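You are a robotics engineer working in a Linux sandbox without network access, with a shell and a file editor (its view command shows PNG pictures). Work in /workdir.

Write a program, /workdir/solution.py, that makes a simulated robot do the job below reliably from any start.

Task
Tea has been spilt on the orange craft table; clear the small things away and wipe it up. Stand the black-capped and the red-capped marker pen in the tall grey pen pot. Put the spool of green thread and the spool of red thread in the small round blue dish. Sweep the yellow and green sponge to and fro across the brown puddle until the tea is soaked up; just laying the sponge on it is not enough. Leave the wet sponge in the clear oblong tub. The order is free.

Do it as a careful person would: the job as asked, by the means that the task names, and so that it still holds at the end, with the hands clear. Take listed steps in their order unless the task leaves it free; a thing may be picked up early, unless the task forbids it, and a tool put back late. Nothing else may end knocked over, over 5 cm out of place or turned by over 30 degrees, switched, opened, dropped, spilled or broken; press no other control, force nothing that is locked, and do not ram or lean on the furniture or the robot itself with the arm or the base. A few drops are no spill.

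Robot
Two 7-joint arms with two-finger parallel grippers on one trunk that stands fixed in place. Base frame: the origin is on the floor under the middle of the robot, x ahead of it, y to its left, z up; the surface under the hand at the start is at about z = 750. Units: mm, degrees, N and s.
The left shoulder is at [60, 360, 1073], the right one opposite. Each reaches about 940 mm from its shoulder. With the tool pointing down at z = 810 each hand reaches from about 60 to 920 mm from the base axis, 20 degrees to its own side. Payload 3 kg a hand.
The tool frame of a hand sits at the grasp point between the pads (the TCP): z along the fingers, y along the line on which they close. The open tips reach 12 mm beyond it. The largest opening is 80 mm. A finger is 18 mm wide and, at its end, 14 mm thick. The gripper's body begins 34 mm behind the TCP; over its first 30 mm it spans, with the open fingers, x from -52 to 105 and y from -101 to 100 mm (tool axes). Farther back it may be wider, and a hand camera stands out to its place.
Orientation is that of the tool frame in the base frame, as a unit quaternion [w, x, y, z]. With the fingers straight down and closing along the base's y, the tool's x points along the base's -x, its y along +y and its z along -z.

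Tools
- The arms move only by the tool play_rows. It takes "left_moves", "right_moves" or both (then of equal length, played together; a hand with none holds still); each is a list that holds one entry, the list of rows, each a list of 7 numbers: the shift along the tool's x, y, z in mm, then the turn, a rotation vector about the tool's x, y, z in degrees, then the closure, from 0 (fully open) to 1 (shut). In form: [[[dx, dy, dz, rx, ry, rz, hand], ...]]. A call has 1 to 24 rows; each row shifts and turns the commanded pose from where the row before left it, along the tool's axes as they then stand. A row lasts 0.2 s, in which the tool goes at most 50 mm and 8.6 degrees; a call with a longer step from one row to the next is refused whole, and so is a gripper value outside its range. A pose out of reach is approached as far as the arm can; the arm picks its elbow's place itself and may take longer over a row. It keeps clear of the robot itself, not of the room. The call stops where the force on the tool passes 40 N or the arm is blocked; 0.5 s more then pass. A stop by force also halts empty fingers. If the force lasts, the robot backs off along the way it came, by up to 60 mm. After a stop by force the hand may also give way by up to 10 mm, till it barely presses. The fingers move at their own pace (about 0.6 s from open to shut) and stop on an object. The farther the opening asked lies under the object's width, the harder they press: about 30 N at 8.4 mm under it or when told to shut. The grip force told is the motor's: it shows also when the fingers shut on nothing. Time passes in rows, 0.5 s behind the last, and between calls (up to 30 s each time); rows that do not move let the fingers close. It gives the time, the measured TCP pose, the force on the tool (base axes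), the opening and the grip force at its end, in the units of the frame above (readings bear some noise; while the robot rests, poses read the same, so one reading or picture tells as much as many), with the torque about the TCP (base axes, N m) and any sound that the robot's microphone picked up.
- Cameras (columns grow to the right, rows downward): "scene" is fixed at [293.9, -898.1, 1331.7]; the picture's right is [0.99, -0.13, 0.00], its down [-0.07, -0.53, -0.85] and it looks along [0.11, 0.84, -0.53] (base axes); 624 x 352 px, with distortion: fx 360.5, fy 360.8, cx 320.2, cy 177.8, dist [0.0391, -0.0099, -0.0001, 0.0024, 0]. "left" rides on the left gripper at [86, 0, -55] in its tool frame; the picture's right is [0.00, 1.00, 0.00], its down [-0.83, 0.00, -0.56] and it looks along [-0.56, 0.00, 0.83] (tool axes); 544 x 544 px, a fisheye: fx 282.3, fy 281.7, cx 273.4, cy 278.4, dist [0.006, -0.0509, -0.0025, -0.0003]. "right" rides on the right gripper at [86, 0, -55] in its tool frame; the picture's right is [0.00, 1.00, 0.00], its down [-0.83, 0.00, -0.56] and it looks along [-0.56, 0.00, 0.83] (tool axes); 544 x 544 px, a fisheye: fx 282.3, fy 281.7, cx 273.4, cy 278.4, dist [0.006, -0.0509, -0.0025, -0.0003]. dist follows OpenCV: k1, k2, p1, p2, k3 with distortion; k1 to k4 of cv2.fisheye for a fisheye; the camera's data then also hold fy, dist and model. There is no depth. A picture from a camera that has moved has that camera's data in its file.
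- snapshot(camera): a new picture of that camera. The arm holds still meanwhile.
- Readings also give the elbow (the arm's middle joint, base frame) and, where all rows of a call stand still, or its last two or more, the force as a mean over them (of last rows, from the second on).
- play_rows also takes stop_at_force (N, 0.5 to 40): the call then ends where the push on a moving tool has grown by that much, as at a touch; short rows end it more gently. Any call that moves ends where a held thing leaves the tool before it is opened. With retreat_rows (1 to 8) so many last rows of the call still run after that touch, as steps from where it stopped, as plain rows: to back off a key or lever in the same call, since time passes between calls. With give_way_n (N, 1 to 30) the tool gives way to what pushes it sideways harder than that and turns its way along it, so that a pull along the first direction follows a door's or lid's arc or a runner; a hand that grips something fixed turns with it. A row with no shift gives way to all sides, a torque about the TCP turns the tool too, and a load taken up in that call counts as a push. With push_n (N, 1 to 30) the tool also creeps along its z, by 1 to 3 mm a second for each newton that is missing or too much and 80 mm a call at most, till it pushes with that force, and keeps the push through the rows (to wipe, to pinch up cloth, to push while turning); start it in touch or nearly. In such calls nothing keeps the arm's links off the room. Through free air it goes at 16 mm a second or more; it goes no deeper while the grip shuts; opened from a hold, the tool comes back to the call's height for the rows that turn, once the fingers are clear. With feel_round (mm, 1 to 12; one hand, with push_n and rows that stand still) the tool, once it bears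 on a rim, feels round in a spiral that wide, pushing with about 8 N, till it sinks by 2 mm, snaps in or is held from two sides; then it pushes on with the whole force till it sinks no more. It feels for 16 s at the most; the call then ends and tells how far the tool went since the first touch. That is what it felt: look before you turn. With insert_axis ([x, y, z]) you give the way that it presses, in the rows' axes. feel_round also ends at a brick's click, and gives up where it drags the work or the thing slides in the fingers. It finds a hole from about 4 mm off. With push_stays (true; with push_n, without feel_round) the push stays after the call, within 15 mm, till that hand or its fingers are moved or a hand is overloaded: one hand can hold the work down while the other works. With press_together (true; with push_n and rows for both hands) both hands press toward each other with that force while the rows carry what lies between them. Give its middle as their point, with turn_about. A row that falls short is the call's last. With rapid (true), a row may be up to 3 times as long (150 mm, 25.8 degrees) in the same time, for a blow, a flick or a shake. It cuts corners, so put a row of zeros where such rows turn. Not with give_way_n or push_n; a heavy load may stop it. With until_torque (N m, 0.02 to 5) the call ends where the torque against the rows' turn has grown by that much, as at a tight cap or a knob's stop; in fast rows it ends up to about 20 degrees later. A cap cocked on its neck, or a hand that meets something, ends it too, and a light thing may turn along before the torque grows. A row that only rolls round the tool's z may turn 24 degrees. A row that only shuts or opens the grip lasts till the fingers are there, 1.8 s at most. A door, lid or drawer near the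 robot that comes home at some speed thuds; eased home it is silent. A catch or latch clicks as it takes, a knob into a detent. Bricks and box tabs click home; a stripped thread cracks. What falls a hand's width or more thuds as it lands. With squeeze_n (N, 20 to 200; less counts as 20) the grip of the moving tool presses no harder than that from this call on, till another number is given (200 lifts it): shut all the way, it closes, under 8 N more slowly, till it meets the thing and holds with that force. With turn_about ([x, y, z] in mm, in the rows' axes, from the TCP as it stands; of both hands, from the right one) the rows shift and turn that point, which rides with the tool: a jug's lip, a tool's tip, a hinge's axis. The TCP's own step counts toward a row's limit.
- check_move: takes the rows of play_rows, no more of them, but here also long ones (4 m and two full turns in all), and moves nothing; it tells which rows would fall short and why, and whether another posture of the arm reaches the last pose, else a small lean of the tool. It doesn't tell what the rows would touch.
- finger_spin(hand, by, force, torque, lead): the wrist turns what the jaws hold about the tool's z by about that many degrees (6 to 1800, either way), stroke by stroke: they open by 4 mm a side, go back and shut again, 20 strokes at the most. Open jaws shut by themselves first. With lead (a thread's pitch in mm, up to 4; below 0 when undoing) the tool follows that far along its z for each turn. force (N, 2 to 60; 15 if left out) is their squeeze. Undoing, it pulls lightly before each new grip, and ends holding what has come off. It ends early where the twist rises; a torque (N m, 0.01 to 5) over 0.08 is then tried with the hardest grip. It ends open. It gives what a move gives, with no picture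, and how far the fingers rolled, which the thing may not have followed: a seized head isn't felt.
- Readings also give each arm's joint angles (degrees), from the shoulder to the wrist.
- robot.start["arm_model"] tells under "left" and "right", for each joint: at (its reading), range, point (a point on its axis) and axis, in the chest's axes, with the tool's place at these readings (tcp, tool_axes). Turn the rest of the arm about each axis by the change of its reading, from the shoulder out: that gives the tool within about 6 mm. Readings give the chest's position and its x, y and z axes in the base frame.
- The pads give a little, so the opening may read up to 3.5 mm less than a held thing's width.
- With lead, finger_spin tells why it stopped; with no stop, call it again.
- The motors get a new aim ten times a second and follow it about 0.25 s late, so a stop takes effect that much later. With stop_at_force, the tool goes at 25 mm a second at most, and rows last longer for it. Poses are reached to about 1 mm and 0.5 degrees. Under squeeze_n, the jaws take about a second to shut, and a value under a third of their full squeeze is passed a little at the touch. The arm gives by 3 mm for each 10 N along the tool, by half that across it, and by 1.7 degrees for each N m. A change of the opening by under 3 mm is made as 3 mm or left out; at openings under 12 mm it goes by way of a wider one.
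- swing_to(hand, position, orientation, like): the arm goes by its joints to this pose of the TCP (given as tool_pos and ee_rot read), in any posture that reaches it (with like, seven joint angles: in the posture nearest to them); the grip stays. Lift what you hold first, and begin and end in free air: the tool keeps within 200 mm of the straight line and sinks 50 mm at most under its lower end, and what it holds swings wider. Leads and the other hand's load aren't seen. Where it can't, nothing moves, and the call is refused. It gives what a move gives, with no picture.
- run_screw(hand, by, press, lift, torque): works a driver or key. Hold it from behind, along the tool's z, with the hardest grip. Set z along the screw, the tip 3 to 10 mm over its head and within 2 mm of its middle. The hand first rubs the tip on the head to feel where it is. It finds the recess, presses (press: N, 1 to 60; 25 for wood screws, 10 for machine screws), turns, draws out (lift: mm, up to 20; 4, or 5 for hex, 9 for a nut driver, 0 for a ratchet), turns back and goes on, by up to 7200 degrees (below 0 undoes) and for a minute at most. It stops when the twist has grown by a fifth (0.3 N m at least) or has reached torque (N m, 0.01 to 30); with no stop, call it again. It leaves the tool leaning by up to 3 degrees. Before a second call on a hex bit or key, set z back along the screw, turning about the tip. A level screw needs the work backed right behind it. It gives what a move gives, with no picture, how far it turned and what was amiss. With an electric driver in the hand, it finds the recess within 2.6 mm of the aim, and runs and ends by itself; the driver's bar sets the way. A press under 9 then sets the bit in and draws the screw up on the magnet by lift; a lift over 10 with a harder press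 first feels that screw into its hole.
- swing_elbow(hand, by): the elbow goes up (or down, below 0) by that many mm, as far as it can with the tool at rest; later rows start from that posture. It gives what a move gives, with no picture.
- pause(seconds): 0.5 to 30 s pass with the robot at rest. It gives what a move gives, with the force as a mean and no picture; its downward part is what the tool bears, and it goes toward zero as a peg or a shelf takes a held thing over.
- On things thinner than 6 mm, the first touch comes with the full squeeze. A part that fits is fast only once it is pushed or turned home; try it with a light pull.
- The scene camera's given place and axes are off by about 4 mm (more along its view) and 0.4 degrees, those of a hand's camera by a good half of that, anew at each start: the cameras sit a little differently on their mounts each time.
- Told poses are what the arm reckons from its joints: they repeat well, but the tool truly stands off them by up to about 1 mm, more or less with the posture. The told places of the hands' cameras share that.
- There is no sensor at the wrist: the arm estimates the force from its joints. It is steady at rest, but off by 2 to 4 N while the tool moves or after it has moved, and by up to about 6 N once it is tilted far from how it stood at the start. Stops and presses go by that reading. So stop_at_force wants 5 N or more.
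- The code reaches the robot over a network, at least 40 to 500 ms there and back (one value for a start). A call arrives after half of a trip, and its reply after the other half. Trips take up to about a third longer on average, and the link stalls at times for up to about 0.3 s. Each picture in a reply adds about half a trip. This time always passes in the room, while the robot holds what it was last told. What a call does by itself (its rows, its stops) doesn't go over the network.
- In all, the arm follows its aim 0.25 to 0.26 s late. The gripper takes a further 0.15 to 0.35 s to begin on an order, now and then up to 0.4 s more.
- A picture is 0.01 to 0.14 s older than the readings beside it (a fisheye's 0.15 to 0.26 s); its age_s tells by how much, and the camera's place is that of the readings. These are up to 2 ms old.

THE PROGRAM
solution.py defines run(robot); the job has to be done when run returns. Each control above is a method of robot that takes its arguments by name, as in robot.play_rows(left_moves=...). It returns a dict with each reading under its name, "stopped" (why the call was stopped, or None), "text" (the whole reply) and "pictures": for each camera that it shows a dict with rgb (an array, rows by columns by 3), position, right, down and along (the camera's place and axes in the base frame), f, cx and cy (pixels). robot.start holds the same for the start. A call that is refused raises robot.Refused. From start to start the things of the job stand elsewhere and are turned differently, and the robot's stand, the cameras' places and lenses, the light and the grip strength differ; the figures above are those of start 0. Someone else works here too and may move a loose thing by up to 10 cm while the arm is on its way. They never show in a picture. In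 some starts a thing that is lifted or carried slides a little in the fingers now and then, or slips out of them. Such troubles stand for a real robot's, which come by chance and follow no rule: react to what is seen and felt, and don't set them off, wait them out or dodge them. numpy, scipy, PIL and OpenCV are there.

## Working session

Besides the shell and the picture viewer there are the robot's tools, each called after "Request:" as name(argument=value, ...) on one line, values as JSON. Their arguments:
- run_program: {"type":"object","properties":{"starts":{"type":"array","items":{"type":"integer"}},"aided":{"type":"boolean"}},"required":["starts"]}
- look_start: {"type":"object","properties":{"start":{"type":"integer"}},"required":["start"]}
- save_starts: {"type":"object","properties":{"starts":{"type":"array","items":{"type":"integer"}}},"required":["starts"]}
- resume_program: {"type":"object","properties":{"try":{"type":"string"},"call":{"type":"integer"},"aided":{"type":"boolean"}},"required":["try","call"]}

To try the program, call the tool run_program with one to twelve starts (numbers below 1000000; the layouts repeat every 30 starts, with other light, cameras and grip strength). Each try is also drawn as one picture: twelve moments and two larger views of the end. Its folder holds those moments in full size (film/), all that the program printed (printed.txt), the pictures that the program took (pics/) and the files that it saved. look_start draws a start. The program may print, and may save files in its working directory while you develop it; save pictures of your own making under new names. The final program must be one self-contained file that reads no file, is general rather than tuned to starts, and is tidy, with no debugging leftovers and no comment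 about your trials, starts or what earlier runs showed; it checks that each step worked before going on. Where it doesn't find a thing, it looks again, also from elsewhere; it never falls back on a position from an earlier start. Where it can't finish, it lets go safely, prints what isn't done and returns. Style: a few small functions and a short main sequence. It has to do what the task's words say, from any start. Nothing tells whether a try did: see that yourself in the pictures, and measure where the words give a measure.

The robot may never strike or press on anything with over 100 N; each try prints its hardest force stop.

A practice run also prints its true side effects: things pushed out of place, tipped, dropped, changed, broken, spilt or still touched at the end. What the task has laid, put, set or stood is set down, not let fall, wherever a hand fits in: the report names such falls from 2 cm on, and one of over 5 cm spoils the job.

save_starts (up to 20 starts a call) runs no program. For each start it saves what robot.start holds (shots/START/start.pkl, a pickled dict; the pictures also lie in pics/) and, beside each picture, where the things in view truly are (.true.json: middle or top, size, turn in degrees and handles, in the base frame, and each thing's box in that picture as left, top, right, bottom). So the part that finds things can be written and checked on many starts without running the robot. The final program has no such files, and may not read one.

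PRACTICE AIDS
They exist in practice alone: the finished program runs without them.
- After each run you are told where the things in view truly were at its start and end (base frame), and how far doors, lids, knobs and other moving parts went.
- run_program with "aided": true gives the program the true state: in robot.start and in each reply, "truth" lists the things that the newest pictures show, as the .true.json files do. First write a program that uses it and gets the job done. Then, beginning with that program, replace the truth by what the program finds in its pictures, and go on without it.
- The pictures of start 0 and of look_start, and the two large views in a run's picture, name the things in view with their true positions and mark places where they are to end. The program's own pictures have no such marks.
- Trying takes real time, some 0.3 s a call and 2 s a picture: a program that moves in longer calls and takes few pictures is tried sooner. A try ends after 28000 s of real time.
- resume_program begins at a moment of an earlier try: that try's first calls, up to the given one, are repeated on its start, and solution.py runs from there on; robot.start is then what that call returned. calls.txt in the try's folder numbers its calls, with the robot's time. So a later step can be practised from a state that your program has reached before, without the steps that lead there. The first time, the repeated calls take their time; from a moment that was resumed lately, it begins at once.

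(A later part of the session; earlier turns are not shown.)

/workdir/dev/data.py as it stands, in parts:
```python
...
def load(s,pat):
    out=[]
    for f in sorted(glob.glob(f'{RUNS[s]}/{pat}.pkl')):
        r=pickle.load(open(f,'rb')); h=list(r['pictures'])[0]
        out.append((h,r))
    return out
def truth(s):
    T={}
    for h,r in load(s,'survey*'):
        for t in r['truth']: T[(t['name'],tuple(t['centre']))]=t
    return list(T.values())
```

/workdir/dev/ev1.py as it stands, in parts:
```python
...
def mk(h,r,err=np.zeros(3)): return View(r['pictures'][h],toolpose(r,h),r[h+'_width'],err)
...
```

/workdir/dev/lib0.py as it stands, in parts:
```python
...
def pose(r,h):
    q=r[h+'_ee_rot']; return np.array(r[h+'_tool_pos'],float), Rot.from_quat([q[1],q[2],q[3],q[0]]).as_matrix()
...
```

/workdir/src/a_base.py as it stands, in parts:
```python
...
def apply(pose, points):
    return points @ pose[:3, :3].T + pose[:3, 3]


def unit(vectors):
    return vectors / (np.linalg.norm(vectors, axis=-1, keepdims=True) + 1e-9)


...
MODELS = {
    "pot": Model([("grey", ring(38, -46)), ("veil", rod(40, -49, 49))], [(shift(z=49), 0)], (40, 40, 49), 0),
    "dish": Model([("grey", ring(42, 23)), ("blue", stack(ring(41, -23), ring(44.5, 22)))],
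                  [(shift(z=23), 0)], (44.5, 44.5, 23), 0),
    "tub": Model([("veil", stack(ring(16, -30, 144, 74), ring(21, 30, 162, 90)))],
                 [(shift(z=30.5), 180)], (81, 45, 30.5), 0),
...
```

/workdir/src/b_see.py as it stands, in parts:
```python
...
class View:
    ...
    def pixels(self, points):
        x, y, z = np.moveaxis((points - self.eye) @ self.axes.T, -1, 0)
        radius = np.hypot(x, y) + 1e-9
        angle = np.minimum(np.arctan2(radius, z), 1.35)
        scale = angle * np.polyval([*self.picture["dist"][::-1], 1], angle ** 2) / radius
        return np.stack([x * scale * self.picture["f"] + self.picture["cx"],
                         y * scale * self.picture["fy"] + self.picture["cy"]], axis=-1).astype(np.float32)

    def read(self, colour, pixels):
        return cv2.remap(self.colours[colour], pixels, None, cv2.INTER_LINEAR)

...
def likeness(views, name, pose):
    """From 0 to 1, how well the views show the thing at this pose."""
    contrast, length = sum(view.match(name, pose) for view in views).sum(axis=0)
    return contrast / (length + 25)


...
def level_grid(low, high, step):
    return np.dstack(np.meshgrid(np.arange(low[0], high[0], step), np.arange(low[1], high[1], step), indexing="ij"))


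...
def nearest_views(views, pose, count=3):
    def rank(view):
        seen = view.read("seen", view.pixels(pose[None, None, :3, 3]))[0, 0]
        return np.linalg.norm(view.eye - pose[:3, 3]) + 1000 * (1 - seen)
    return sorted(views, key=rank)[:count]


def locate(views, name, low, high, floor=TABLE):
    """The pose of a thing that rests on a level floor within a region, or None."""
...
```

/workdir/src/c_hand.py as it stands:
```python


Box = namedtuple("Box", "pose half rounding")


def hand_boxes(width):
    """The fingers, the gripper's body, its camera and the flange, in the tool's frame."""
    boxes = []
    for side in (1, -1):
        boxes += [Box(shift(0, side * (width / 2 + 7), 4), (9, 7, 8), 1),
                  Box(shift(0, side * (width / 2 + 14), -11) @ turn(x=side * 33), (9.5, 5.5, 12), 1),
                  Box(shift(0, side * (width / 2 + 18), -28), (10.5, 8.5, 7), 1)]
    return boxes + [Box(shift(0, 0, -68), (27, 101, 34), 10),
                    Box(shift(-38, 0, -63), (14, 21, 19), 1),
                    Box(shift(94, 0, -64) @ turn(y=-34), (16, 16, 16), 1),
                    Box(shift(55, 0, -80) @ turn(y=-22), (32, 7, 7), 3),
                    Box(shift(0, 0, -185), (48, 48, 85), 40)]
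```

```bash
cd /workdir && cat src/b_see.py && cat dev/data.py dev/ev1.py dev/lib0.py
```

```text
# ---------------------------------------------------------------- seeing

def colour_maps(rgb):
    """How much each pixel has of each colour, from 0 to 1, judged against the table's own orange."""
    light = cv2.GaussianBlur(rgb.astype(np.float32), (0, 0), 0.7) + 4
    sample = np.log(light[20:340:3, ::3].reshape(-1, 3))
    red_green, green_blue = sample[:, 0] - sample[:, 1], sample[:, 1] - sample[:, 2]
    orange = (abs(red_green - 0.55) < 0.2) & (green_blue > 0.45) & (sample[:, 0] > 4.2)
    table = np.median(sample[orange], axis=0) if orange.sum() > 200 else np.log([187, 111, 59])
    r, g, b = np.moveaxis(np.log(light) - table.astype(np.float32), 2, 0)
    rg, gb = r - g, g - b
    pale = -(rg + gb) / 1.2
    neutral = ramp(abs(gb - rg + 0.15), 0.42, 0.24) * ramp(pale, 1.45, 1.25)
    return {
        "table": ramp(np.hypot(rg - 0.04, gb - 0.06), 0.32, 0.2) * ramp(r, -1.3, -1.0),
        "white": neutral * ramp(pale, 0.55, 0.85) * ramp(g, 0.1, 0.45),
        "grey": neutral * ramp(pale, 0.6, 0.9) * ramp(r, -1.3, -0.9),
        "veil": neutral * ramp(pale, 0.12, 0.45) * ramp(r, -1.1, -0.75),
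        "black": neutral * ramp(pale, 0.3, 0.7) * ramp(r, -0.4, -0.8),
        "tan": ramp(np.hypot(rg + 0.31, gb + 0.33), 0.3, 0.14) * ramp(g, -0.2, 0.1) * ramp(gb - rg, -0.2, -0.1),
        "red": ramp(rg - gb, 0.4, 0.8) * ramp(rg, -0.1, 0.1),
        "green": ramp(gb - rg, 0.2, 0.5) * ramp(-rg, 0.5, 0.75),
        "yellow": ramp(gb - rg, 0.2, 0.45) * ramp(-rg, 0.8, 0.6) * ramp(gb, -0.15, 0.0),
        "blue": ramp(-gb, 0.72, 0.92),
        "tint": r - b,
        "light": r,
    }


def outline(points, eye, level):
    """The outline of a convex body as seen from the eye, cast on a level plane, as a polygon."""
    rays = points - eye
    cast = eye[:2] + rays[:, :2] * ((level - eye[2]) / np.minimum(rays[:, 2], -1))[:, None]
    return cv2.convexHull(cast.astype(np.float32))[:, 0].astype(float)


def rim_points(polygon, spacing):
    """Evenly spaced points along a polygon, and the outward normals there."""
    closed = np.vstack([polygon, polygon[:1]])
    edges = np.diff(closed, axis=0)
    run = np.r_[0, np.cumsum(np.linalg.norm(edges, axis=1))]
    at = np.arange(0, run[-1], spacing)
    points = np.c_[np.interp(at, run, closed[:, 0]), np.interp(at, run, closed[:, 1])]
    along = unit(edges[np.searchsorted(run, at, side="right") - 1])
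    return points, np.c_[along[:, 1], -along[:, 0]]


def within(polygon, points):
    edges = np.roll(polygon, -1, axis=0) - polygon
    normals = np.c_[edges[:, 1], -edges[:, 0]]
    return np.all(points @ normals.T <= np.sum(polygon * normals, axis=1), axis=-1)


class View:
    """One picture of a hand's fisheye camera."""

    def __init__(self, picture, tool, width, mount_error):
        self.picture = picture
        self.tool = tool
        self.eye = picture["position"] + tool[:3, :3] @ mount_error
        self.axes = np.array([picture["right"], picture["down"], picture["along"]])
        self.colours = colour_maps(picture["rgb"])
        rows, columns = np.indices(picture["rgb"].shape[:2])
        off_centre = np.hypot(columns - picture["cx"], rows - picture["cy"])
        self.colours["seen"] = (off_centre < picture["f"]).astype(np.float32)
        for box in hand_boxes(width)[:7]:
            self.hide(box)

    def pixels(self, points):
        x, y, z = np.moveaxis((points - self.eye) @ self.axes.T, -1, 0)
        radius = np.hypot(x, y) + 1e-9
        angle = np.minimum(np.arctan2(radius, z), 1.35)
        scale = angle * np.polyval([*self.picture["dist"][::-1], 1], angle ** 2) / radius
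        return np.stack([x * scale * self.picture["f"] + self.picture["cx"],
                         y * scale * self.picture["fy"] + self.picture["cy"]], axis=-1).astype(np.float32)

    def read(self, colour, pixels):
        return cv2.remap(self.colours[colour], pixels, None, cv2.INTER_LINEAR)

    def hide(self, box):
        """Mark what lies behind a box in the tool's frame as not seen."""
        points = apply(self.tool @ box.pose, BOX_GRID * (np.array(box.half) + 2))
        for cell in self.pixels(points).reshape(-1, 8, 2):
            cv2.fillConvexPoly(self.colours["seen"], cv2.convexHull(cell.round().astype(np.int32)), 0)

    def match(self, name, pose):
        """For each part of a thing: the contrast of its colour summed along its outline, and that outline's length."""
        level = pose[2, 3]
        parts = [(colour, apply(pose, points)) for colour, points in MODELS[name].parts]
        result, in_front = np.zeros((len(parts), 2)), []
        for i in np.argsort([np.linalg.norm(points.mean(axis=0) - self.eye) for _, points in parts]):
            colour, points = parts[i]
            polygon = outline(points, self.eye, level)
            rim, normals = rim_points(polygon, 2.0)
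            probes = rim[:, None] + normals[:, None] * PROBES[:, None]
            pixels = self.pixels(np.dstack([probes, np.full(probes.shape[:2], level)]))
            usable = self.read("seen", pixels).min(axis=1)
            for cover in in_front:
                usable = usable * ~within(cover, probes[:, 0])
            contrast = self.read(colour, pixels) @ -np.sign(PROBES) * 2 / len(PROBES)
            result[i] = 2 * contrast @ usable, 2 * usable.sum()
            if colour != "veil":
                in_front.append(polygon)
        return result


PROBES = np.array([-3.5, -2.0, -0.8, 0.8, 2.0, 3.5])
BOX_GRID = (np.array([np.add(cell, corner) for cell in product(range(4), repeat=3)
                      for corner in product(range(2), repeat=3)]) - 2) / 2


def likeness(views, name, pose):
    """From 0 to 1, how well the views show the thing at this pose."""
    contrast, length = sum(view.match(name, pose) for view in views).sum(axis=0)
    return contrast / (length + 25)


def is_shown(views, name, pose):
    """Whether each of the thing's colours shows where it should."""
    found = sum(view.match(name, pose) for view in views)
    colours = np.array([colour for colour, _ in MODELS[name].parts])
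    sums = np.array([found[colours == colour].sum(axis=0) for colour in set(colours)])
    return likeness(views, name, pose) > 0.35 and all(sums[:, 0] > 0.2 * sums[:, 1] - 8)


def refine(views, name, vary, steps):
    """The best pose of the family vary(*numbers), searched from zeros by the given steps."""
    simplex = np.vstack([np.zeros(len(steps)), np.diag(steps)])
    best = minimize(lambda numbers: -likeness(views, name, vary(*numbers)), simplex[0], method="Nelder-Mead",
                    options={"initial_simplex": simplex, "xatol": 0.2, "fatol": 1e-3, "maxfev": 40 * len(steps)})
    return vary(*best.x)


def level_grid(low, high, step):
    return np.dstack(np.meshgrid(np.arange(low[0], high[0], step), np.arange(low[1], high[1], step), indexing="ij"))


def plan_views(views, colour, grid, level):
    """For each view, the colour on a level grid and how well each place is seen."""
    points = np.dstack([grid, np.full(grid.shape[:2], level)])
    values, weights = [], []
    for view in views:
        pixels = view.pixels(points)
        values.append(view.read(colour, pixels))
        weights.append(view.read("seen", pixels) * (300 / np.linalg.norm(points - view.eye, axis=2)) ** 3)
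    return np.array(values), np.array(weights)


def plan_map(views, colour, grid, level):
    values, weights = plan_views(views, colour, grid, level)
    return ((values * weights).sum(axis=0) / (weights.sum(axis=0) + 1e-3)).astype(np.float32)


def stencil(points, step):
    """A filter that answers to the points' footprint against its surroundings."""
    reach = int(np.linalg.norm(points[:, :2], axis=1).max() / step) + 5
    inside = np.zeros((2 * reach + 1, 2 * reach + 1), np.uint8)
    corners = np.round((points[:, 1::-1] / step + reach) * 16).astype(np.int32)
    cv2.fillConvexPoly(inside, cv2.convexHull(corners), 1, shift=4)
    around = cv2.dilate(inside, cv2.getStructuringElement(cv2.MORPH_ELLIPSE, (7, 7))) - inside
    return (inside / inside.sum() - around / around.sum()).astype(np.float32)


def rough_poses(views, name, rest, period, low, high, count):
    """The places in a level region where the thing's colours fit best."""
    step = 3.0
    grid = level_grid(np.subtract(low, 90), np.add(high, 90), step)
    parts = MODELS[name].parts
    maps = [plan_map(views, colour, grid, apply(rest, points)[:, 2].mean()) for colour, points in parts]
    yaws = np.arange(0, max(period, 1), 10)
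    scores = np.array([sum(cv2.filter2D(plan, -1, stencil(apply(turn(z=yaw) @ rest, points), step))
                           for plan, (_, points) in zip(maps, parts)) for yaw in yaws])
    score = np.where(np.all((grid >= low) & (grid <= high), axis=2), scores.max(axis=0), -1)
    for _ in range(count):
        cell = np.unravel_index(score.argmax(), score.shape)
        if score[cell] > 0.1 * len(parts):
            yield shift(*grid[cell]) @ turn(z=yaws[scores[:, cell[0], cell[1]].argmax()]) @ rest
        score[np.linalg.norm(grid - grid[cell], axis=2) < 25] = -1


def nearest_views(views, pose, count=3):
    def rank(view):
        seen = view.read("seen", view.pixels(pose[None, None, :3, 3]))[0, 0]
        return np.linalg.norm(view.eye - pose[:3, 3]) + 1000 * (1 - seen)
    return sorted(views, key=rank)[:count]


def locate(views, name, low, high, floor=TABLE):
    """The pose of a thing that rests on a level floor within a region, or None."""
    found = []
    for rest, period in MODELS[name].rests:
        for guess in rough_poses(views, name, shift(z=floor) @ rest, period, low, high, 3):
            near = nearest_views(views, guess)
            pose = refine(near, name, lambda x, y, yaw=0: shift(x, y) @ turned(guess, turn(z=yaw)),
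                          [3, 3, 4] if period else [3, 3])
            if is_shown(near, name, pose):
                found.append((likeness(near, name, pose), pose))
    return max(found, key=lambda item: item[0])[1] if found else None


def pad_spots(view):
    """Where the two open finger pads show, as (y, z) on the plane of the fingers' near sides."""
    spots = []
    for side in (1, -1):
        grid = level_grid((28, -19), (53, 15), 0.25) * (side, 1)
        light = view.read("light", view.pixels(apply(view.tool, np.dstack([np.full(grid.shape[:2], 9), grid]))))
        pad = light < np.median(light[36:64, 56:96]) + 0.33
        labels = cv2.connectedComponents(cv2.morphologyEx(pad.astype(np.uint8), cv2.MORPH_OPEN, np.ones((9, 9))))[1]
        spots.append(grid[labels == labels[50, 76]].mean(axis=0))
    return np.array(spots)
import pickle,glob,numpy as np,re
RUNS={int(re.search(r'start(\d+)',d).group(1)):d for d in glob.glob('/workdir/runs/00[89]_start*')+glob.glob('/workdir/runs/010_start*')}
def load(s,pat):
    out=[]
    for f in sorted(glob.glob(f'{RUNS[s]}/{pat}.pkl')):
        r=pickle.load(open(f,'rb')); h=list(r['pictures'])[0]
        out.append((h,r))
    return out
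def truth(s):
    T={}
    for h,r in load(s,'survey*'):
        for t in r['truth']: T[(t['name'],tuple(t['centre']))]=t
    return list(T.values())
import sys,time; sys.path.insert(0,'dev')
from data import *
exec(open('src/a_base.py').read()+open('src/c_hand.py').read()+open('src/b_see.py').read())
def toolpose(r,h):
    q=r[h+'_ee_rot']; T=shift(*r[h+'_tool_pos']); T[:3,:3]=Rotation.from_quat([*q[1:],q[0]]).as_matrix(); return T
def mk(h,r,err=np.zeros(3)): return View(r['pictures'][h],toolpose(r,h),r[h+'_width'],err)
if __name__=='__main__':
    A=[]
    for s in range(40,70):
        for h in('left','right'):
            sp=np.array([pad_spots(mk(hh,r)).ravel() for hh,r in load(s,f'survey_{h}*')])
            A.append(np.median(sp,0)); 
            if np.ptp(sp,axis=0).max()>.6: print(s,h,np.round(sp,1).tolist())
    A=np.array(A); print(A.mean(0),A.std(0))
    from PIL import Image
    ims=[]
    for s,n in ((40,'close_0'),(44,'survey_right0')):
        h,r=load(s,n)[0]; v=mk(h,r)
        ims.append((v.picture['rgb']*(0.4+.6*v.colours['seen'][...,None])).astype('u1'))
    Image.fromarray(np.hstack(ims)).save('view/m.png')
import numpy as np, pickle, time
from scipy.spatial.transform import Rotation as Rot
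def pose(r,h):
    q=r[h+'_ee_rot']; return np.array(r[h+'_tool_pos'],float), Rot.from_quat([q[1],q[2],q[3],q[0]]).as_matrix()
DOWN=np.diag([-1.,1,-1])
def ori(yaw,tilt=0):
    return Rot.from_euler('z',yaw,degrees=True).as_matrix()@Rot.from_euler('y',-tilt,degrees=True).as_matrix()@DOWN
def rows_to(p0,R0,p1,R1,g,step=45,ang=8):
    rv=Rot.from_matrix(R0.T@R1).as_rotvec(degrees=True)
    n=int(max(1,np.ceil(np.linalg.norm(p1-p0)/step),np.ceil(np.linalg.norm(rv)/ang)))
    out=[];R=R0
    for i in range(n):
        out.append([*map(float,R.T@(p1-p0)/n),*map(float,rv/n),g])
        R=R@Rot.from_rotvec(rv/n,degrees=True).as_matrix()
    return out
class A:
    def __init__(s,robot): s.robot=robot; s.r=robot.start; s.g={'left':0.,'right':0.}; s.n=0
    def go(s,h,p,R,step=45,**kw):
        p0,R0=pose(s.r,h)
        rows=rows_to(p0,R0,np.array(p,float),R,s.g[h],step)
        for i in range(0,len(rows),24):
            s.r=s.robot.play_rows(**{h+'_moves':[rows[i:i+24]]},**kw)
            if s.r['stopped']: print('STOP',s.r['stopped']); break
        p1,R1=pose(s.r,h)
        print(h,'->',np.round(p),'err',np.round(p1-p,1),round(Rot.from_matrix(R1.T@R).magnitude()*57.3,1),'F',s.r[h+'_ft_force'],'w',s.r[h+'_width'],s.r[h+'_finger_force'],'t',s.r['clock'],list(s.r['pictures']))
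        return s.r
    def grip(s,h,w,**kw):
        s.g[h]=float(1-w/80)
        s.r=s.robot.play_rows(**{h+'_moves':[[[0,0,0,0,0,0,s.g[h]]]]},**kw)
        print(h,'grip',w,'->',s.r[h+'_width'],s.r[h+'_finger_force'],s.r['stopped'])
    def snap(s,c,name):
        r=s.robot.snapshot(camera=c)
        s.truth=r.get('truth')
        pickle.dump({**s.r,**r},open(name+'.pkl','wb'))
        return r
```

```bash
cd /workdir && python3 - <<'E'
import sys; sys.path.insert(0,'dev')
from data import *
for t in truth(40): print(t)
h,r=load(40,'survey*')[0]
print({k:(v if k not in('pictures','truth') else '') for k,v in r.items()})
print({k:v for k,v in r['pictures'][h].items() if k!='rgb'})
E
cat dev/exp5.py; cat dev/table2.py; python3 dev/table2.py; ls runs/008_start40
```

```text
{'name': 'marker pen', 'centre': [753.0, 502.0, 759.0], 'size': [135.0, 20.0, 18.0], 'yaw': -120.0, 'tilt': 0, 'foot_top_z': [750.0, 768.0]}
{'name': 'pen pot', 'centre': [622.0, 655.0, 799.0], 'size': [80.0, 80.0, 98.0], 'yaw': 18.0, 'tilt': 0, 'foot_top_z': [750.0, 848.0]}
{'name': 'marker pen', 'centre': [595.0, 259.0, 759.0], 'size': [135.0, 20.0, 18.0], 'yaw': 8.0, 'tilt': 0, 'foot_top_z': [750.0, 768.0]}
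{'name': 'thread spool', 'centre': [662.0, -52.0, 771.0], 'size': [28.0, 28.0, 43.0], 'yaw': 79.0, 'tilt': 0, 'foot_top_z': [750.0, 793.0]}
{'name': 'dish for yarn ends', 'centre': [604.0, -510.0, 773.0], 'size': [90.0, 88.0, 46.0], 'yaw': 167.0, 'tilt': 0, 'foot_top_z': [750.0, 796.0]}
{'name': 'thread spool', 'centre': [640.0, -115.0, 771.0], 'size': [28.0, 28.0, 43.0], 'yaw': 45.0, 'tilt': 0, 'foot_top_z': [750.0, 793.0]}
{'name': 'sponge', 'centre': [742.0, -70.0, 766.0], 'corners': [[701.0, -105.0, 779.0], [759.0, -121.0, 779.0], [783.0, -34.0, 779.0], [725.0, -19.0, 779.0]], 'top_z': 782.0}
{'name': 'plastic tub', 'centre': [610.0, -359.0, 780.0], 'size': [162.0, 90.0, 61.0], 'yaw': 6.0, 'tilt': 0, 'foot_top_z': [750.0, 811.0]}
{'name': 'red yarn', 'centre': [895.0, 511.0, 753.0], 'corners': [[834.0, 480.0, 751.0], [890.0, 439.0, 751.0], [986.0, 501.0, 751.0], [865.0, 617.0, 787.0]], 'top_z': 787.0}
{'name': 'yarn skein', 'centre': [895.0, -555.0, 798.0], 'size': [196.0, 103.0, 96.0], 'yaw': 90.0, 'tilt': 0, 'foot_top_z': [750.0, 846.0]}
{'stopped': None, 'text': 'taken', 'clock': 1.7, 'left_tool_pos': [559.5, 169.1, 1099.4], 'left_ee_rot': [-0.088, -0.001, 0.996, 0.0], 'left_ft_force': [-0.6, -0.5, 0.0], 'left_wrist_torque': [0.11, 0.09, -0.03], 'left_width': 80.0, 'left_finger_force': 0.0, 'left_joint angles': [8.6, 2.4, 11.3, 109.7, 3.0, 77.5, 19.1], 'left_elbow': [150.2, 330.1, 1384.9], 'right_tool_pos': [571.4, -198.8, 1119.8], 'right_ee_rot': [0.0, 0.0, 1.0, -0.001], 'right_ft_force': [0.7, 0.0, -0.5], 'right_wrist_torque': [0.03, -0.07, 0.08], 'right_width': 80.0, 'right_finger_force': 0.0, 'right_joint angles': [11.3, -3.9, 6.0, 115.8, 0.4, 68.0, 17.2], 'right_elbow': [117.9, -340.1, 1394.0], "left joints allow a turn about the tool's z of": [220.0, -100.0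], 'chest position': [-0.1, 0.1, 1073.0], 'chest axes': [[1.0, 0.0, 0.0001], [0.0, 1.0, -0.0001], [-0.0001, 0.0001, 1.0]], 'truth': '', 'pictures': '', 'taken': ''}
{'position': array([ 485.9,  168.2, 1167.7]), 'right': array([-1.4e-03,  1.0e+00, -6.0e-04]), 'down': array([0.9128, 0.0015, 0.4083]), 'along': array([ 0.4083, -0.    , -0.9128]), 'f': 282.3, 'cx': 273.4, 'cy': 278.4, 'fy': 281.7, 'dist': array([ 0.006 , -0.0509, -0.0025, -0.0003]), 'model': 'fisheye', 'age_s': 0.224}
def run(robot):
    a=A(robot)
    import builtins
    rng=np.random.default_rng(int(abs(robot.start['left_tool_pos'][0])*10))
    global print
    print=lambda *a,**k: None
    T={}
    def note():
        for t in a.truth: T[(t['name'],tuple(t['centre']))]=t
    for h,s in (('left',1),('right',-1)):
        for i,p in enumerate([(560,170,1100),(740,330,1080),(480,480,1100)]):
            a.go(h,[p[0],p[1]*s,p[2]],ori(0,-10))
            a.snap(h,f'survey_{h}{i}'); note()
    k=0
    for h,s,names in (('left',1,('marker pen','pen pot')),('right',-1,('thread spool','dish for yarn ends','sponge','plastic tub'))):
        for t in list(T.values()):
            if t['name'] not in names: continue
            c=np.array(t['centre'],float); sh=np.array([60,360*s,0.])
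            d=c-sh; d[2]=0; dist=np.linalg.norm(d); psi=np.degrees(np.arctan2(d[1],d[0]))
            R=ori(psi+rng.uniform(-80,80),rng.uniform(-30,5) if dist<680 else 0)
            p=c-R[:,2]*rng.uniform(110,150); p[2]=max(p[2],900 if h=='right' else 930)
            if dist>770: p-=d/dist*(dist-770)
            a.go(h,p,R); a.snap(h,f'close_{k}'); k+=1
        a.go(h,[480,480*s,1100],ori(0,-10))
    builtins.print('done')
import json,glob,pickle,sys
import numpy as np
for s in range(30):
    th={}
    for c in ['scene','left','right']:
        t=json.load(open(f'shots/{s}/pics/000_{c}.true.json'))
        for x in t['things']:
            th[(x['name'],tuple(x['centre']))]=x
    o=[]
    for k in sorted(th):
        x=th[k]
        if x['name'] in('punch needle',): continue
        o.append('%s(%d,%d%s)'%(x['name'].split()[-1 if x['name'][0]!='d' else 0],x['centre'][0],x['centre'][1],(',%d'%x['yaw']) if x['name'] in('marker pen','plastic tub') else ''))
    print(s,' '.join(o))
0 dish(541,-235) pen(565,419,120) pen(735,345,-113) pot(450,520) tub(411,-430,69) sponge(478,-102) spool(531,-419) spool(648,-322)
1 dish(737,-349) pen(637,184,-152) pen(685,356,-17) pot(523,417) tub(586,-567,-77) sponge(622,-325) spool(626,-40) spool(733,-175)
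2 dish(575,-377) pen(617,503,-177) pen(735,246,25) pot(751,464) tub(593,-557,-71) sponge(578,-173) spool(606,-100) spool(657,-286)
3 dish(676,-315) pen(627,223,6) pen(753,340,-32) pot(734,631) tub(724,-526,130) sponge(652,-108) spool(542,-171) spool(548,-323)
4 dish(603,-336) pen(454,315,61) pen(646,164,63) pot(421,640) tub(479,-491,-25) sponge(428,-211) spool(526,-250) spool(586,0) skein(745,-505)
5 dish(693,-537) pen(757,184,-159) pen(850,350,-153) pot(706,513) tub(586,-361,132) sponge(755,-113) spool(682,-210) spool(910,-398)
6 dish(568,-441) pen(478,257,4) pen(511,437,126) pot(486,580) tub(408,-230,-174) sponge(370,-56) spool(443,48) spool(703,-213)
7 dish(456,-482) frame(795,-130) pen(373,364,119) pen(567,194,-44) pot(389,536) tub(336,-630,6) sponge(301,-179) spool(474,-105) spool(602,-445) skein(595,-655)
8 dish(784,-283) pen(684,220,47) pen(784,530,126) pot(654,691) tub(674,-553,-46) sponge(778,-104) spool(604,-63) spool(931,-325)
9 dish(669,-356) pen(623,339,112) pen(777,307,57) pot(734,509) tub(726,-565,123) sponge(562,-161) spool(693,-211) spool(890,-393)
10 dish(604,-510) pen(595,259,8) pen(753,502,-120) pot(622,655) tub(610,-359,6) sponge(742,-70) spool(640,-115) spool(662,-52)
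11 dish(668,-366) pen(567,151,120) pen(643,303,118) pot(552,665) tub(702,-517,178) sponge(563,-141) spool(570,-34) spool(816,-282)
12 dish(718,-558) pen(684,123,91) pen(761,255,122) pot(613,463) tub(805,-366,-116) sponge(788,-205) spool(635,-30) spool(838,-81)
13 dish(676,-468) pen(710,205,1) pen(826,404,-135) pot(643,642) tub(630,-300,90) sponge(757,-231) spool(722,-312) spool(801,73)
14 dish(694,-327) pen(539,251,-78) pen(730,121,-64) pot(691,662) tub(542,-315,6) sponge(751,-74) spool(598,-148) spool(682,-174)
15 dish(600,-411) pen(799,93,-64) pen(839,316,2) pot(559,448) tub(655,-641,158) sponge(618,-136) spool(771,-115) spool(807,-362)
16 dish(689,-389) pen(624,54,-71) pen(811,224,76) pot(602,622) tub(663,-578,-85) sponge(840,-132) spool(606,-293) spool(697,-183)
17 dish(803,-501) pen(864,406,6) pen(864,506,-90) pot(774,582) tub(653,-286,-24) sponge(744,-89) spool(609,-175) spool(699,-167)
18 dish(713,-293) pen(640,358,-108) pen(727,134,79) pot(541,465) tub(557,-400,-109) sponge(575,-199) spool(562,-109) spool(725,-170)
19 dish(714,-533) pen(647,129,8) pen(762,286,-140) pot(568,402) tub(544,-379,59) sponge(649,-118) spool(715,-431) spool(751,-29)
20 dish(793,-351) pen(570,319,-91) pen(777,260,63) pot(642,531) tub(628,-556,76) sponge(612,-110) spool(592,-201) spool(705,-357)
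21 dish(557,-399) pen(557,183,-82) pen(736,481,2) pot(692,243) tub(625,-612,97) sponge(710,-389) spool(717,-174) spool(815,-293)
22 dish(594,-340) pen(671,195,26) pen(781,354,151) pot(718,538) tub(609,-553,44) sponge(662,-97) spool(629,-235) spool(723,-240)
23 dish(671,-280) pen(436,188,-87) pen(784,304,-14) pot(456,464) tub(488,-546,-164) sponge(662,-168) spool(508,-189) spool(555,-349)
24 dish(565,-287) pen(460,199,79) pen(550,340,73) pot(459,488) tub(495,-525,-52) sponge(458,-294) spool(496,-37) spool(534,-92) skein(695,-555)
25 dish(722,-394) pen(581,432,-62) pen(691,327,-165) pot(619,703) tub(556,-323,86) sponge(571,-83) spool(565,30) spool(767,-188)
26 dish(781,-174) pen(564,236,-142) pen(566,401,73) pot(736,601) tub(677,-446,44) sponge(579,-67) spool(598,-229) spool(774,16)
27 dish(698,-462) pen(545,481,-94) pen(771,276,122) pot(671,710) tub(602,-296,-115) sponge(680,-112) spool(758,-104) spool(855,-296)
28 dish(753,-334) pen(629,190,49) pen(688,89,166) pot(662,611) tub(582,-624,-179) sponge(652,-136) spool(751,-430) spool(762,-60)
29 dish(762,-261) pen(655,262,31) pen(785,452,109) pot(672,377) tub(687,-500,-102) sponge(649,-117) spool(559,-45) spool(578,-267)
calls.txt
close_0.pkl
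close_1.pkl
close_2.pkl
close_3.pkl
close_4.pkl
close_5.pkl
close_6.pkl
close_7.pkl
film
film.png
pics
printed.txt
solution.py
survey_left0.pkl
survey_left1.pkl
survey_left2.pkl
survey_right0.pkl
survey_right1.pkl
survey_right2.pkl
```

View /workdir/start0/pics/000_scene.png

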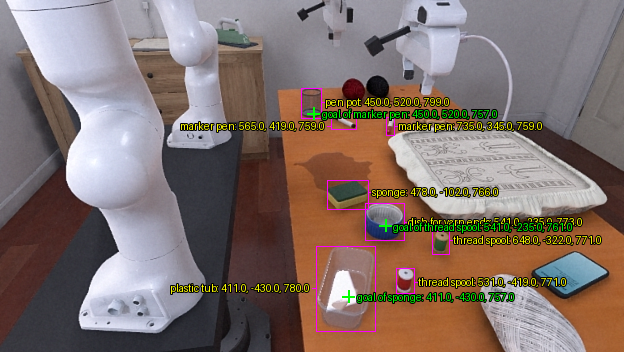

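```bash
cd /workdir && cat > dev/ev2.py <<'E'
import sys,time; sys.path.insert(0,'dev')
from ev1 import *
TN={'pot':'pen pot','dish':'dish for yarn ends','tub':'plastic tub','sponge':'sponge','black pen':'marker pen','red pen':'marker pen','green spool':'thread spool','red spool':'thread spool'}
def err(name,pose,T):
    c=[t for t in T if t['name']==TN[name]]
    if not c: return None
    t=min(c,key=lambda t:np.hypot(*(np.array(t['centre'][:2])-pose[:2,3])))
    e=pose[:2,3]-t['centre'][:2]
    dy=0
    if 'pen' in name: dy=(np.degrees(np.arctan2(pose[1,2],pose[0,2]))-t['yaw']+180)%360-180
    if name=='tub': dy=(np.degrees(np.arctan2(pose[1,0],pose[0,0]))-t['yaw']+90)%180-90
    if name=='sponge':
        C=np.array(t['corners']); d=C[1:3]-C[0:2]; d=d[np.argmax(np.linalg.norm(d,axis=1))]
        dy=(np.degrees(np.arctan2(pose[1,0],pose[0,0])-np.arctan2(d[1],d[0]))+90)%180-90
    return e[0],e[1],dy
if __name__=='__main__':
  a,b=int(sys.argv[1]),int(sys.argv[2])
  for s in range(a,b):
    t0=time.time()
    views=[mk(h,r) for h,r in load(s,'survey*')]; T=truth(s); out=[]
    for name in MODELS:
        p=locate(views,name,(200,-800),(1000,800))
        if p is None: out.append(name+':NONE'); continue
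        e=err(name,p,T)
        out.append('%s:%s L%.2f'%(name[:7],'(%.0f,%.0f,%.0f)'%e if e else '?',likeness(nearest_views(views,p),name,p)))
    print(s,' '.join(out),'%.0fs'%(time.time()-t0),flush=True)
E
(python3 dev/ev2.py 40 46 > /tmp/a.txt 2>&1 & python3 dev/ev2.py 46 52 > /tmp/b.txt 2>&1; wait); cat /tmp/a.txt /tmp/b.txt
```

```text
40 pot:(-3,-4,0) L0.44 dish:(2,1,0) L0.50 tub:(2,1,-0) L0.67 sponge:NONE black p:(-2,-1,-1) L0.54 red pen:(-3,-0,-0) L0.58 green s:(0,-0,0) L0.48 red spo:(1,1,0) L0.52 19s
41 pot:(3,-4,0) L0.41 dish:(3,-3,0) L0.44 tub:(5,-3,-1) L0.58 sponge:NONE black p:(1,-5,-1) L0.47 red pen:(1,-5,-1) L0.68 green spool:NONE red spo:(2,-1,0) L0.47 15s
42 pot:(-1,3,0) L0.41 dish:(-2,-0,0) L0.52 tub:NONE sponge:NONE black p:(-1,2,-1) L0.43 red pen:(-4,1,-0) L0.57 green s:(-1,3,0) L0.37 red spo:(-3,2,0) L0.60 15s
43 pot:(-1,-3,0) L0.37 dish:(-3,-0,0) L0.50 tub:(-2,1,-0) L0.66 sponge:NONE black pen:NONE red pen:(-2,-1,0) L0.38 green s:(-3,0,0) L0.51 red spo:(-3,1,0) L0.41 17s
44 pot:(1,-5,0) L0.47 dish:(7,-1,0) L0.46 tub:NONE sponge:NONE black p:(4,-1,-0) L0.63 red pen:(3,1,-0) L0.45 green s:(5,-0,0) L0.47 red spo:(4,-0,0) L0.58 15s
45 pot:(1,-1,0) L0.39 dish:(1,1,0) L0.52 tub:(3,0,-0) L0.52 sponge:NONE black p:(-0,4,0) L0.55 red pen:(-5,2,0) L0.55 green s:(1,-0,0) L0.42 red spo:(1,-0,0) L0.54 15s
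46 pot:(4,-4,0) L0.36 dish:(-9,4,0) L0.45 tub:(-6,3,-0) L0.47 sponge:NONE black p:(-0,-2,-0) L0.43 red pen:(0,-7,-1) L0.39 green s:(-6,3,0) L0.58 red spo:(-6,3,0) L0.41 19s
47 pot:(-3,-6,0) L0.46 dish:(-2,-2,0) L0.53 tub:(-1,-2,-0) L0.65 sponge:NONE black p:(1,-2,-1) L0.38 red pen:(-1,-3,-1) L0.47 green s:(-1,-2,0) L0.59 red spo:(-1,-2,0) L0.61 16s
48 pot:(-0,-4,0) L0.38 dish:(-3,0,0) L0.39 tub:(-0,0,-1) L0.64 sponge:NONE black p:(-2,-4,-1) L0.48 red pen:(2,-1,0) L0.64 green s:(-1,-1,0) L0.44 red spo:(-1,-1,0) L0.49 17s
49 pot:(-1,-1,0) L0.35 dish:(2,-1,0) L0.47 tub:(3,-2,-0) L0.55 sponge:NONE black p:(-5,-1,-1) L0.54 red pen:(2,-1,-0) L0.55 green s:(2,-2,0) L0.49 red spo:(1,-5,0) L0.39 16s
50 pot:(-4,-1,0) L0.40 dish:(-8,-4,0) L0.40 tub:(-5,-3,-0) L0.55 sponge:NONE black p:(-2,2,-0) L0.65 red pen:(-6,-2,-1) L0.55 green s:(-5,-2,0) L0.47 red spo:(-6,-2,0) L0.47 15s
51 pot:(-2,-3,0) L0.43 dish:(-2,-1,0) L0.39 tub:(1,-4,0) L0.44 sponge:NONE black p:(-1,0,0) L0.51 red pen:(-1,-3,-1) L0.52 green spool:NONE red spo:(1,1,0) L0.40 16s
```

```bash
cd /workdir && cat > dev/t9.py <<'E'
import sys; sys.path.insert(0,'dev')
from ev1 import *
from PIL import Image
rows=[]
for s in (40,41,44,46,50,55):
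    ims=[]
    for h,r in load(s,'survey*')[::2]:
        v=mk(h,r)
        for side in (1,-1):
            grid = level_grid((25, -30), (65, 20), 0.25) * (side, 1)
            px=v.pixels(apply(v.tool, np.dstack([np.full(grid.shape[:2], 9), grid])))
            ims.append(cv2.remap(v.picture['rgb'],px,None,cv2.INTER_CUBIC))
    rows.append(np.hstack(ims))
Image.fromarray(np.vstack(rows)).save('view/m.png')
E
python3 dev/t9.py
```

```text
(no output)
```

View /workdir/view/m.png

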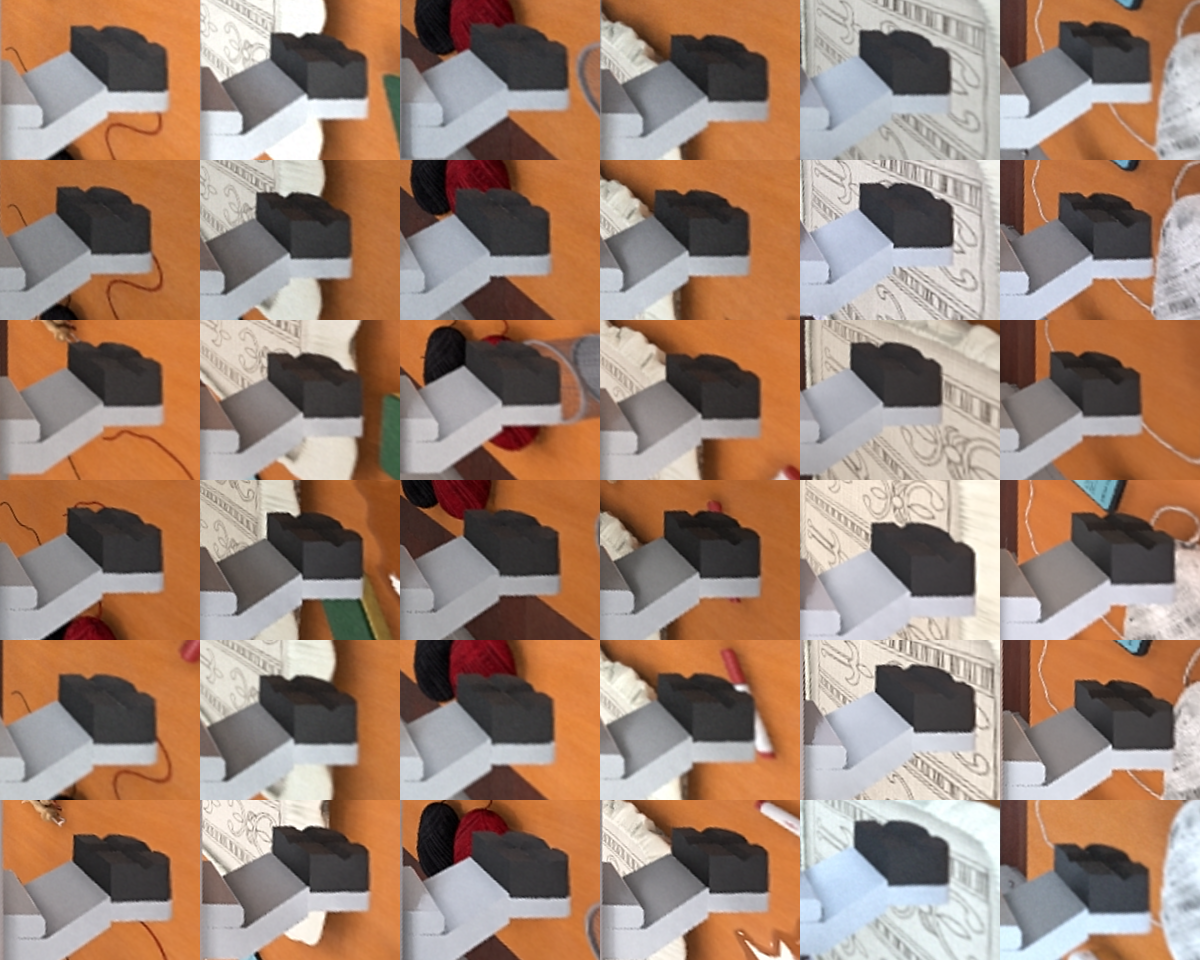

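```bash
cd /workdir && python3 - <<'E'
s=open('src/b_see.py').read()
i=s.index('def pad_spots')
s=s[:i]+'''def pad_corner(view, side):
    """Where the corner between a black pad and its grey finger shows on the plane of the finger's near side."""
    grid = level_grid((30, -24), (60, 17), 0.2) * (side, 1)
    points = np.dstack([np.full(grid.shape[:2], 9), grid])
    light = cv2.remap(view.picture["rgb"][..., 1], view.pixels(apply(view.tool, points)), None, cv2.INTER_CUBIC)
    y, z = np.moveaxis(level_grid((-13, -13), (13.1, 13.1), 0.2), 2, 0)
    on_side, on_slope = (z > 2) & (z < 12), (y + z < -2) & (y + z > -13)
    across = np.where(on_side, y, np.where(on_slope, (y - z) / np.sqrt(2), 99))
    score = cv2.filter2D(light.astype(np.float32), -1, (across * np.exp(-across ** 2 / 1.2)).astype(np.float32))
    return points[np.unravel_index(score.argmax(), score.shape)]


def mount_error(view):
    """How far the camera sits off its given place, in the tool's frame, by where the open pads show."""
    eye = apply(np.linalg.inv(view.tool), view.eye)
    across, target = 0, 0
    for side in (1, -1):
        ray = unit(pad_corner(view, side) - eye)
        off_ray = np.eye(3) - np.outer(ray, ray)
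        across, target = across + off_ray, target + off_ray @ (PAD_CORNER * (1, side, 1))
    return np.linalg.solve(across, target) - eye


PAD_CORNER = np.array([9, 48.0, -4.0])
'''
open('src/b_see.py','w').write(s)
E
cat > dev/t10.py <<'E'
import sys; sys.path.insert(0,'dev')
from ev1 import *
A=[]
for s in range(40,70):
    for h in('left','right'):
        L=[mk(hh,r) for hh,r in load(s,f'survey_{h}*')+load(s,'close*') if hh==h]
        sp=np.array([[pad_corner(v,1)[1:],pad_corner(v,-1)[1:]] for v in L]).reshape(-1,4)
        A.append(np.median(sp,0))
        print(s,h,np.round(np.median(sp,0),1),np.round(np.ptp(sp,axis=0),1),np.round(apply(np.linalg.inv(L[0].tool),L[0].eye),1),np.round(mount_error(L[0]),1))
A=np.array(A); print(A.mean(0),A.std(0))
E
python3 dev/t10.py
```

```text
40 left [ 48.2  -2.  -49.8  -1.9] [1.6 2.  1.6 2. ] [ 84.4  -0.7 -54.3] [-1.2  1.  -0.8]
40 right [ 49.2  -6.4 -45.6  -6.7] [1.2 1.6 2.8 1.6] [ 84.4  -0.3 -54.8] [ 1.3 -1.8  2.1]
41 left [ 49.   -6.3 -48.8  -6.6] [1.6 1.2 3.  1. ] [ 84.4  -1.1 -54.1] [-1.5  0.6  3.3]
41 right [ 47.9  -7.  -49.5  -6.9] [2.  2.  2.2 2. ] [ 84.6   0.1 -55.3] [-0.3  0.4  4. ]
42 left [ 51.9  -3.9 -44.9  -4.1] [1.6 1.4 1.8 1.4] [ 86.3   1.  -54.3] [-1.1 -3.   0.6]
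42 right [ 52.   -5.6 -49.2  -6.1] [1.8 1.4 1.6 1.6] [ 87.    0.2 -54.8] [-4.4 -1.6  4.3]
43 left [ 50.6   0.9 -47.7   1.1] [0.6 1.2 1.2 1. ] [ 85.7   1.3 -54.1] [-1.9 -1.6 -3.9]
43 right [ 51.8  -3.3 -48.6  -3.7] [0.6 1.4 1.4 1.6] [ 85.8   0.3 -54.7] [-3.4 -1.1  1.6]
44 left [ 46.5  -3.5 -49.6  -3.4] [0.6 1.  1.6 1.2] [ 85.1  -0.8 -53.9] [-0.   1.4 -0.6]
44 right [ 48.2  -8.3 -48.6  -8.5] [2.4 2.  1.6 2. ] [ 84.7  -0.5 -54.7] [0.  0.2 4.5]
45 left [ 48.8  -4.6 -48.3  -4.8] [1.  2.2 1.8 2.2] [ 84.6  -0.7 -55.1] [-1.1 -0.3  2. ]
45 right [ 47.1  -4.7 -47.2  -4.8] [1.8 1.8 1.6 1.8] [ 85.2  -0.2 -54.8] [ 1.5  0.1 -0.3]
46 left [ 48.8  -3.9 -49.6  -3.7] [1.2 1.  1.4 1. ] [ 86.2   0.4 -53.4] [-1.6  0.7  0.5]
46 right [ 54.8  -1.5 -50.3  -1.6] [1.  1.  2.2 1.4] [ 86.2   0.3 -54.6] [-6.7 -2.2  2.1]
47 left [ 47.8  -0.2 -51.   -0.3] [2.2 2.6 1.6 2.8] [ 85.5  -0.5 -53.9] [-1.7  1.8 -2.1]
47 right [ 47.3  -5.3 -51.3  -4.8] [0.6 1.4 1.2 1.2] [ 85.4  -0.6 -55. ] [-2.2  1.9  2.3]
48 left [ 49.8  -5.8 -49.4  -5.7] [1.6 1.  1.4 1.2] [ 84.3   0.7 -54.7] [-2.3 -0.3  3.9]
48 right [ 50.2  -4.2 -46.4  -4.4] [1.  1.8 1.2 1.2] [ 84.7   0.2 -53.9] [-0.2 -2.1  0.2]
49 left [ 50.4  -7.3 -50.7  -6.9] [2.6 1.8 1.8 2. ] [ 83.8  -1.6 -53.4] [-3.1  0.7  4.9]
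49 right [ 47.4  -5.2 -47.9  -5.3] [1.4 1.2 1.4 1.2] [ 84.7  -0.2 -54.2] [ 1.   0.2 -0. ]
50 left [ 51.1  -5.7 -50.4  -5.6] [3.2 2.  1.4 2.2] [ 86.9  -0.4 -54.2] [-4.6 -0.   4.4]
50 right [ 48.6  -1.7 -51.8  -1.7] [2.2 2.  1.2 2. ] [ 86.1  -0.  -54.1] [-3.5  1.2 -0.5]
51 left [ 47.3  -2.  -50.6  -2. ] [2.  0.6 1.6 0.6] [ 86.4   0.7 -53.8] [-1.7  0.3 -1.1]
51 right [ 51.3  -7.5 -50.2  -7.2] [3.  1.4 2.  1.2] [ 85.8  -0.  -54.3] [-3.9 -0.6  5.8]
52 left [ 48.2  -3.1 -50.6  -3.1] [1.6 1.  0.8 1.2] [ 86.5  -0.1 -53.9] [-2.5  0.8  0.5]
52 right [ 44.4  -5.8 -46.5  -5.8] [2.6 1.8 2.2 1.6] [ 85.6   0.  -54.6] [ 4.9  0.5 -1.1]
53 left [ 49.2  -4.1 -46.3  -3.5] [1.6 2.2 1.2 2. ] [ 84.5   1.  -53.8] [ 0.8 -1.4 -0.4]
53 right [ 49.8  -6.3 -48.4  -6. ] [1.8 2.  1.  1.8] [ 85.7   1.1 -54.9] [-2.  -1.6  3.6]
54 left [ 53.   -5.8 -49.2  -5.8] [2.  1.2 2.6 1.2] [ 84.4   0.3 -54.8] [-4.7 -1.7  4.9]
54 right [ 49.   -3.1 -46.8  -2.6] [2.2 2.  1.8 2. ] [ 85.    0.2 -55. ] [-0.  -1.3 -1. ]
55 left [ 50.6  -2.  -47.5  -2.1] [1.6 2.  2.6 2. ] [ 86.5   0.4 -53.9] [-1.7 -1.1 -1.1]
55 right [ 46.7  -7.  -52.6  -6.6] [1.4 0.8 2.  1. ] [ 86.8  -0.5 -55. ] [-3.1  3.2  4.6]
56 left [ 49.3  -1.9 -47.5  -2. ] [1.  1.2 1.4 1. ] [ 86.    0.5 -53.4] [-0.5 -0.8 -1.9]
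56 right [ 50.4  -3.1 -48.3  -3.1] [2.4 1.6 2.2 2. ] [ 85.5  -1.8 -54.4] [-1.9  0.4  0.4]
57 left [ 49.   -5.2 -54.6  -4.9] [2.8 1.6 1.4 2. ] [ 86.   -1.1 -54.4] [-6.5  3.   5.1]
57 right [ 48.9  -3.9 -49.5  -4. ] [1.4 2.4 1.2 2. ] [ 85.7  -0.6 -54.7] [-2.   0.5  1.2]
58 left [ 48.5  -7.6 -49.2  -7.4] [1.6 0.8 0.6 0.6] [ 85.    0.4 -54.4] [-1.4  0.3  4.4]
58 right [ 53.8  -7.7 -49.1  -8. ] [ 1.4  1.   2.6 21.8] [ 85.1   0.7 -54.7] [-5.  -2.6  7. ]
59 left [ 44.5  -1.3 -47.8  -0.8] [3.  2.8 2.  2.8] [ 83.9   0.1 -54. ] [ 3.6  2.  -5.1]
59 right [ 50.3  -6.  -46.9  -6. ] [2.4 0.6 1.4 0.4] [ 85.    0.9 -54.4] [-1.1 -2.4  2.4]
60 left [ 48.6  -3.6 -45.9  -3.4] [2.2 1.2 1.4 1.2] [ 84.9   1.2 -54. ] [ 1.6 -1.6 -1.7]
60 right [ 50.3  -5.1 -49.1  -5.4] [1.6 1.4 1.  1. ] [ 84.5  -0.4 -54.8] [-2.   0.1  2.7]
61 left [ 48.6  -4.9 -44.5  -5.1] [1.2 1.  0.4 1. ] [ 84.5   0.5 -54.4] [ 2.4 -1.7 -0.5]
61 right [ 52.1  -3.1 -50.3  -3.4] [0.8 0.6 1.  0.8] [ 85.1   0.3 -54.8] [-4.3 -0.6  2.4]
62 left [ 50.2  -7.  -48.8  -7. ] [2.  2.8 2.6 2.8] [ 84.5  -0.4 -53.9] [-1.2 -1.2  4.2]
62 right [ 47.7  -7.7 -47.9  -7.8] [1.4 1.2 1.  1. ] [ 84.9  -0.3 -54.7] [0.3 0.2 3.1]
63 left [ 50.6  -3.1 -48.9  -3. ] [1.8 1.2 1.4 1. ] [ 84.5  -0.6 -54. ] [-2.4 -0.2  0.5]
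63 right [ 50.6  -0.2 -47.7  -0.3] [1.  0.8 1.6 1.2] [ 84.5  -0.  -54.4] [-1.1 -1.5 -2.9]
64 left [ 50.2  -7.3 -46.3  -7.4] [0.4 1.2 1.2 1.4] [ 84.9   1.3 -53.3] [ 0.  -2.2  3.3]
64 right [ 50.8  -4.9 -49.   -4.4] [0.8 2.  1.8 2. ] [ 85.4   0.3 -54.5] [-2.5 -0.9  2.3]
65 left [ 48.6   0.3 -51.6   0.5] [1.2 1.6 2.2 1.8] [ 86.4  -0.3 -54.6] [-2.9  1.6 -1.8]
65 right [ 52.   -0.9 -50.2  -0.6] [2.4 1.2 2.  1. ] [ 85.6   0.5 -54.7] [-4.1 -1.7  0.1]
66 left [ 46.   -2.1 -48.   -1.5] [1.6 3.  2.  3. ] [ 86.1  -0.  -53.8] [ 1.6  1.3 -3.4]
66 right [ 49.8  -1.8 -49.4  -1.2] [1.4 1.6 2.  1.6] [ 86.    0.5 -54.4] [-2.5 -0.7 -1.1]
67 left [ 51.2  -4.  -43.5  -4.3] [2.2 1.8 1.  1.6] [ 84.4   0.3 -54.4] [ 1.  -4.  -0.4]
67 right [ 48.2  -4.2 -52.8  -3.8] [2.2 1.  2.  1.2] [ 84.6   0.9 -54.4] [-3.2  1.5  2.4]
68 left [ 49.9  -6.8 -49.9  -6.5] [1.8 1.6 0.6 1.8] [ 84.8   0.8 -54. ] [-2.4  0.1  4.1]
68 right [ 50.5  -3.8 -48.5  -3.5] [2.  1.  1.4 1. ] [ 85.7   0.7 -54.7] [-2.3 -1.3  1.2]
69 left [ 47.2  -3.9 -50.1  -3.6] [2.  1.2 1.8 1.4] [ 84.1   0.9 -54.5] [-0.6  1.   0.6]
69 right [ 50.3  -7.  -47.2  -7.2] [1.4 1.2 1.8 1. ] [ 85.1   0.  -54.5] [-0.9 -1.4  3.7]
[ 49.41666667  -4.33333333 -48.79666667  -4.27      ] [1.99007258 2.24941968 2.03010399 2.30320791]
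```

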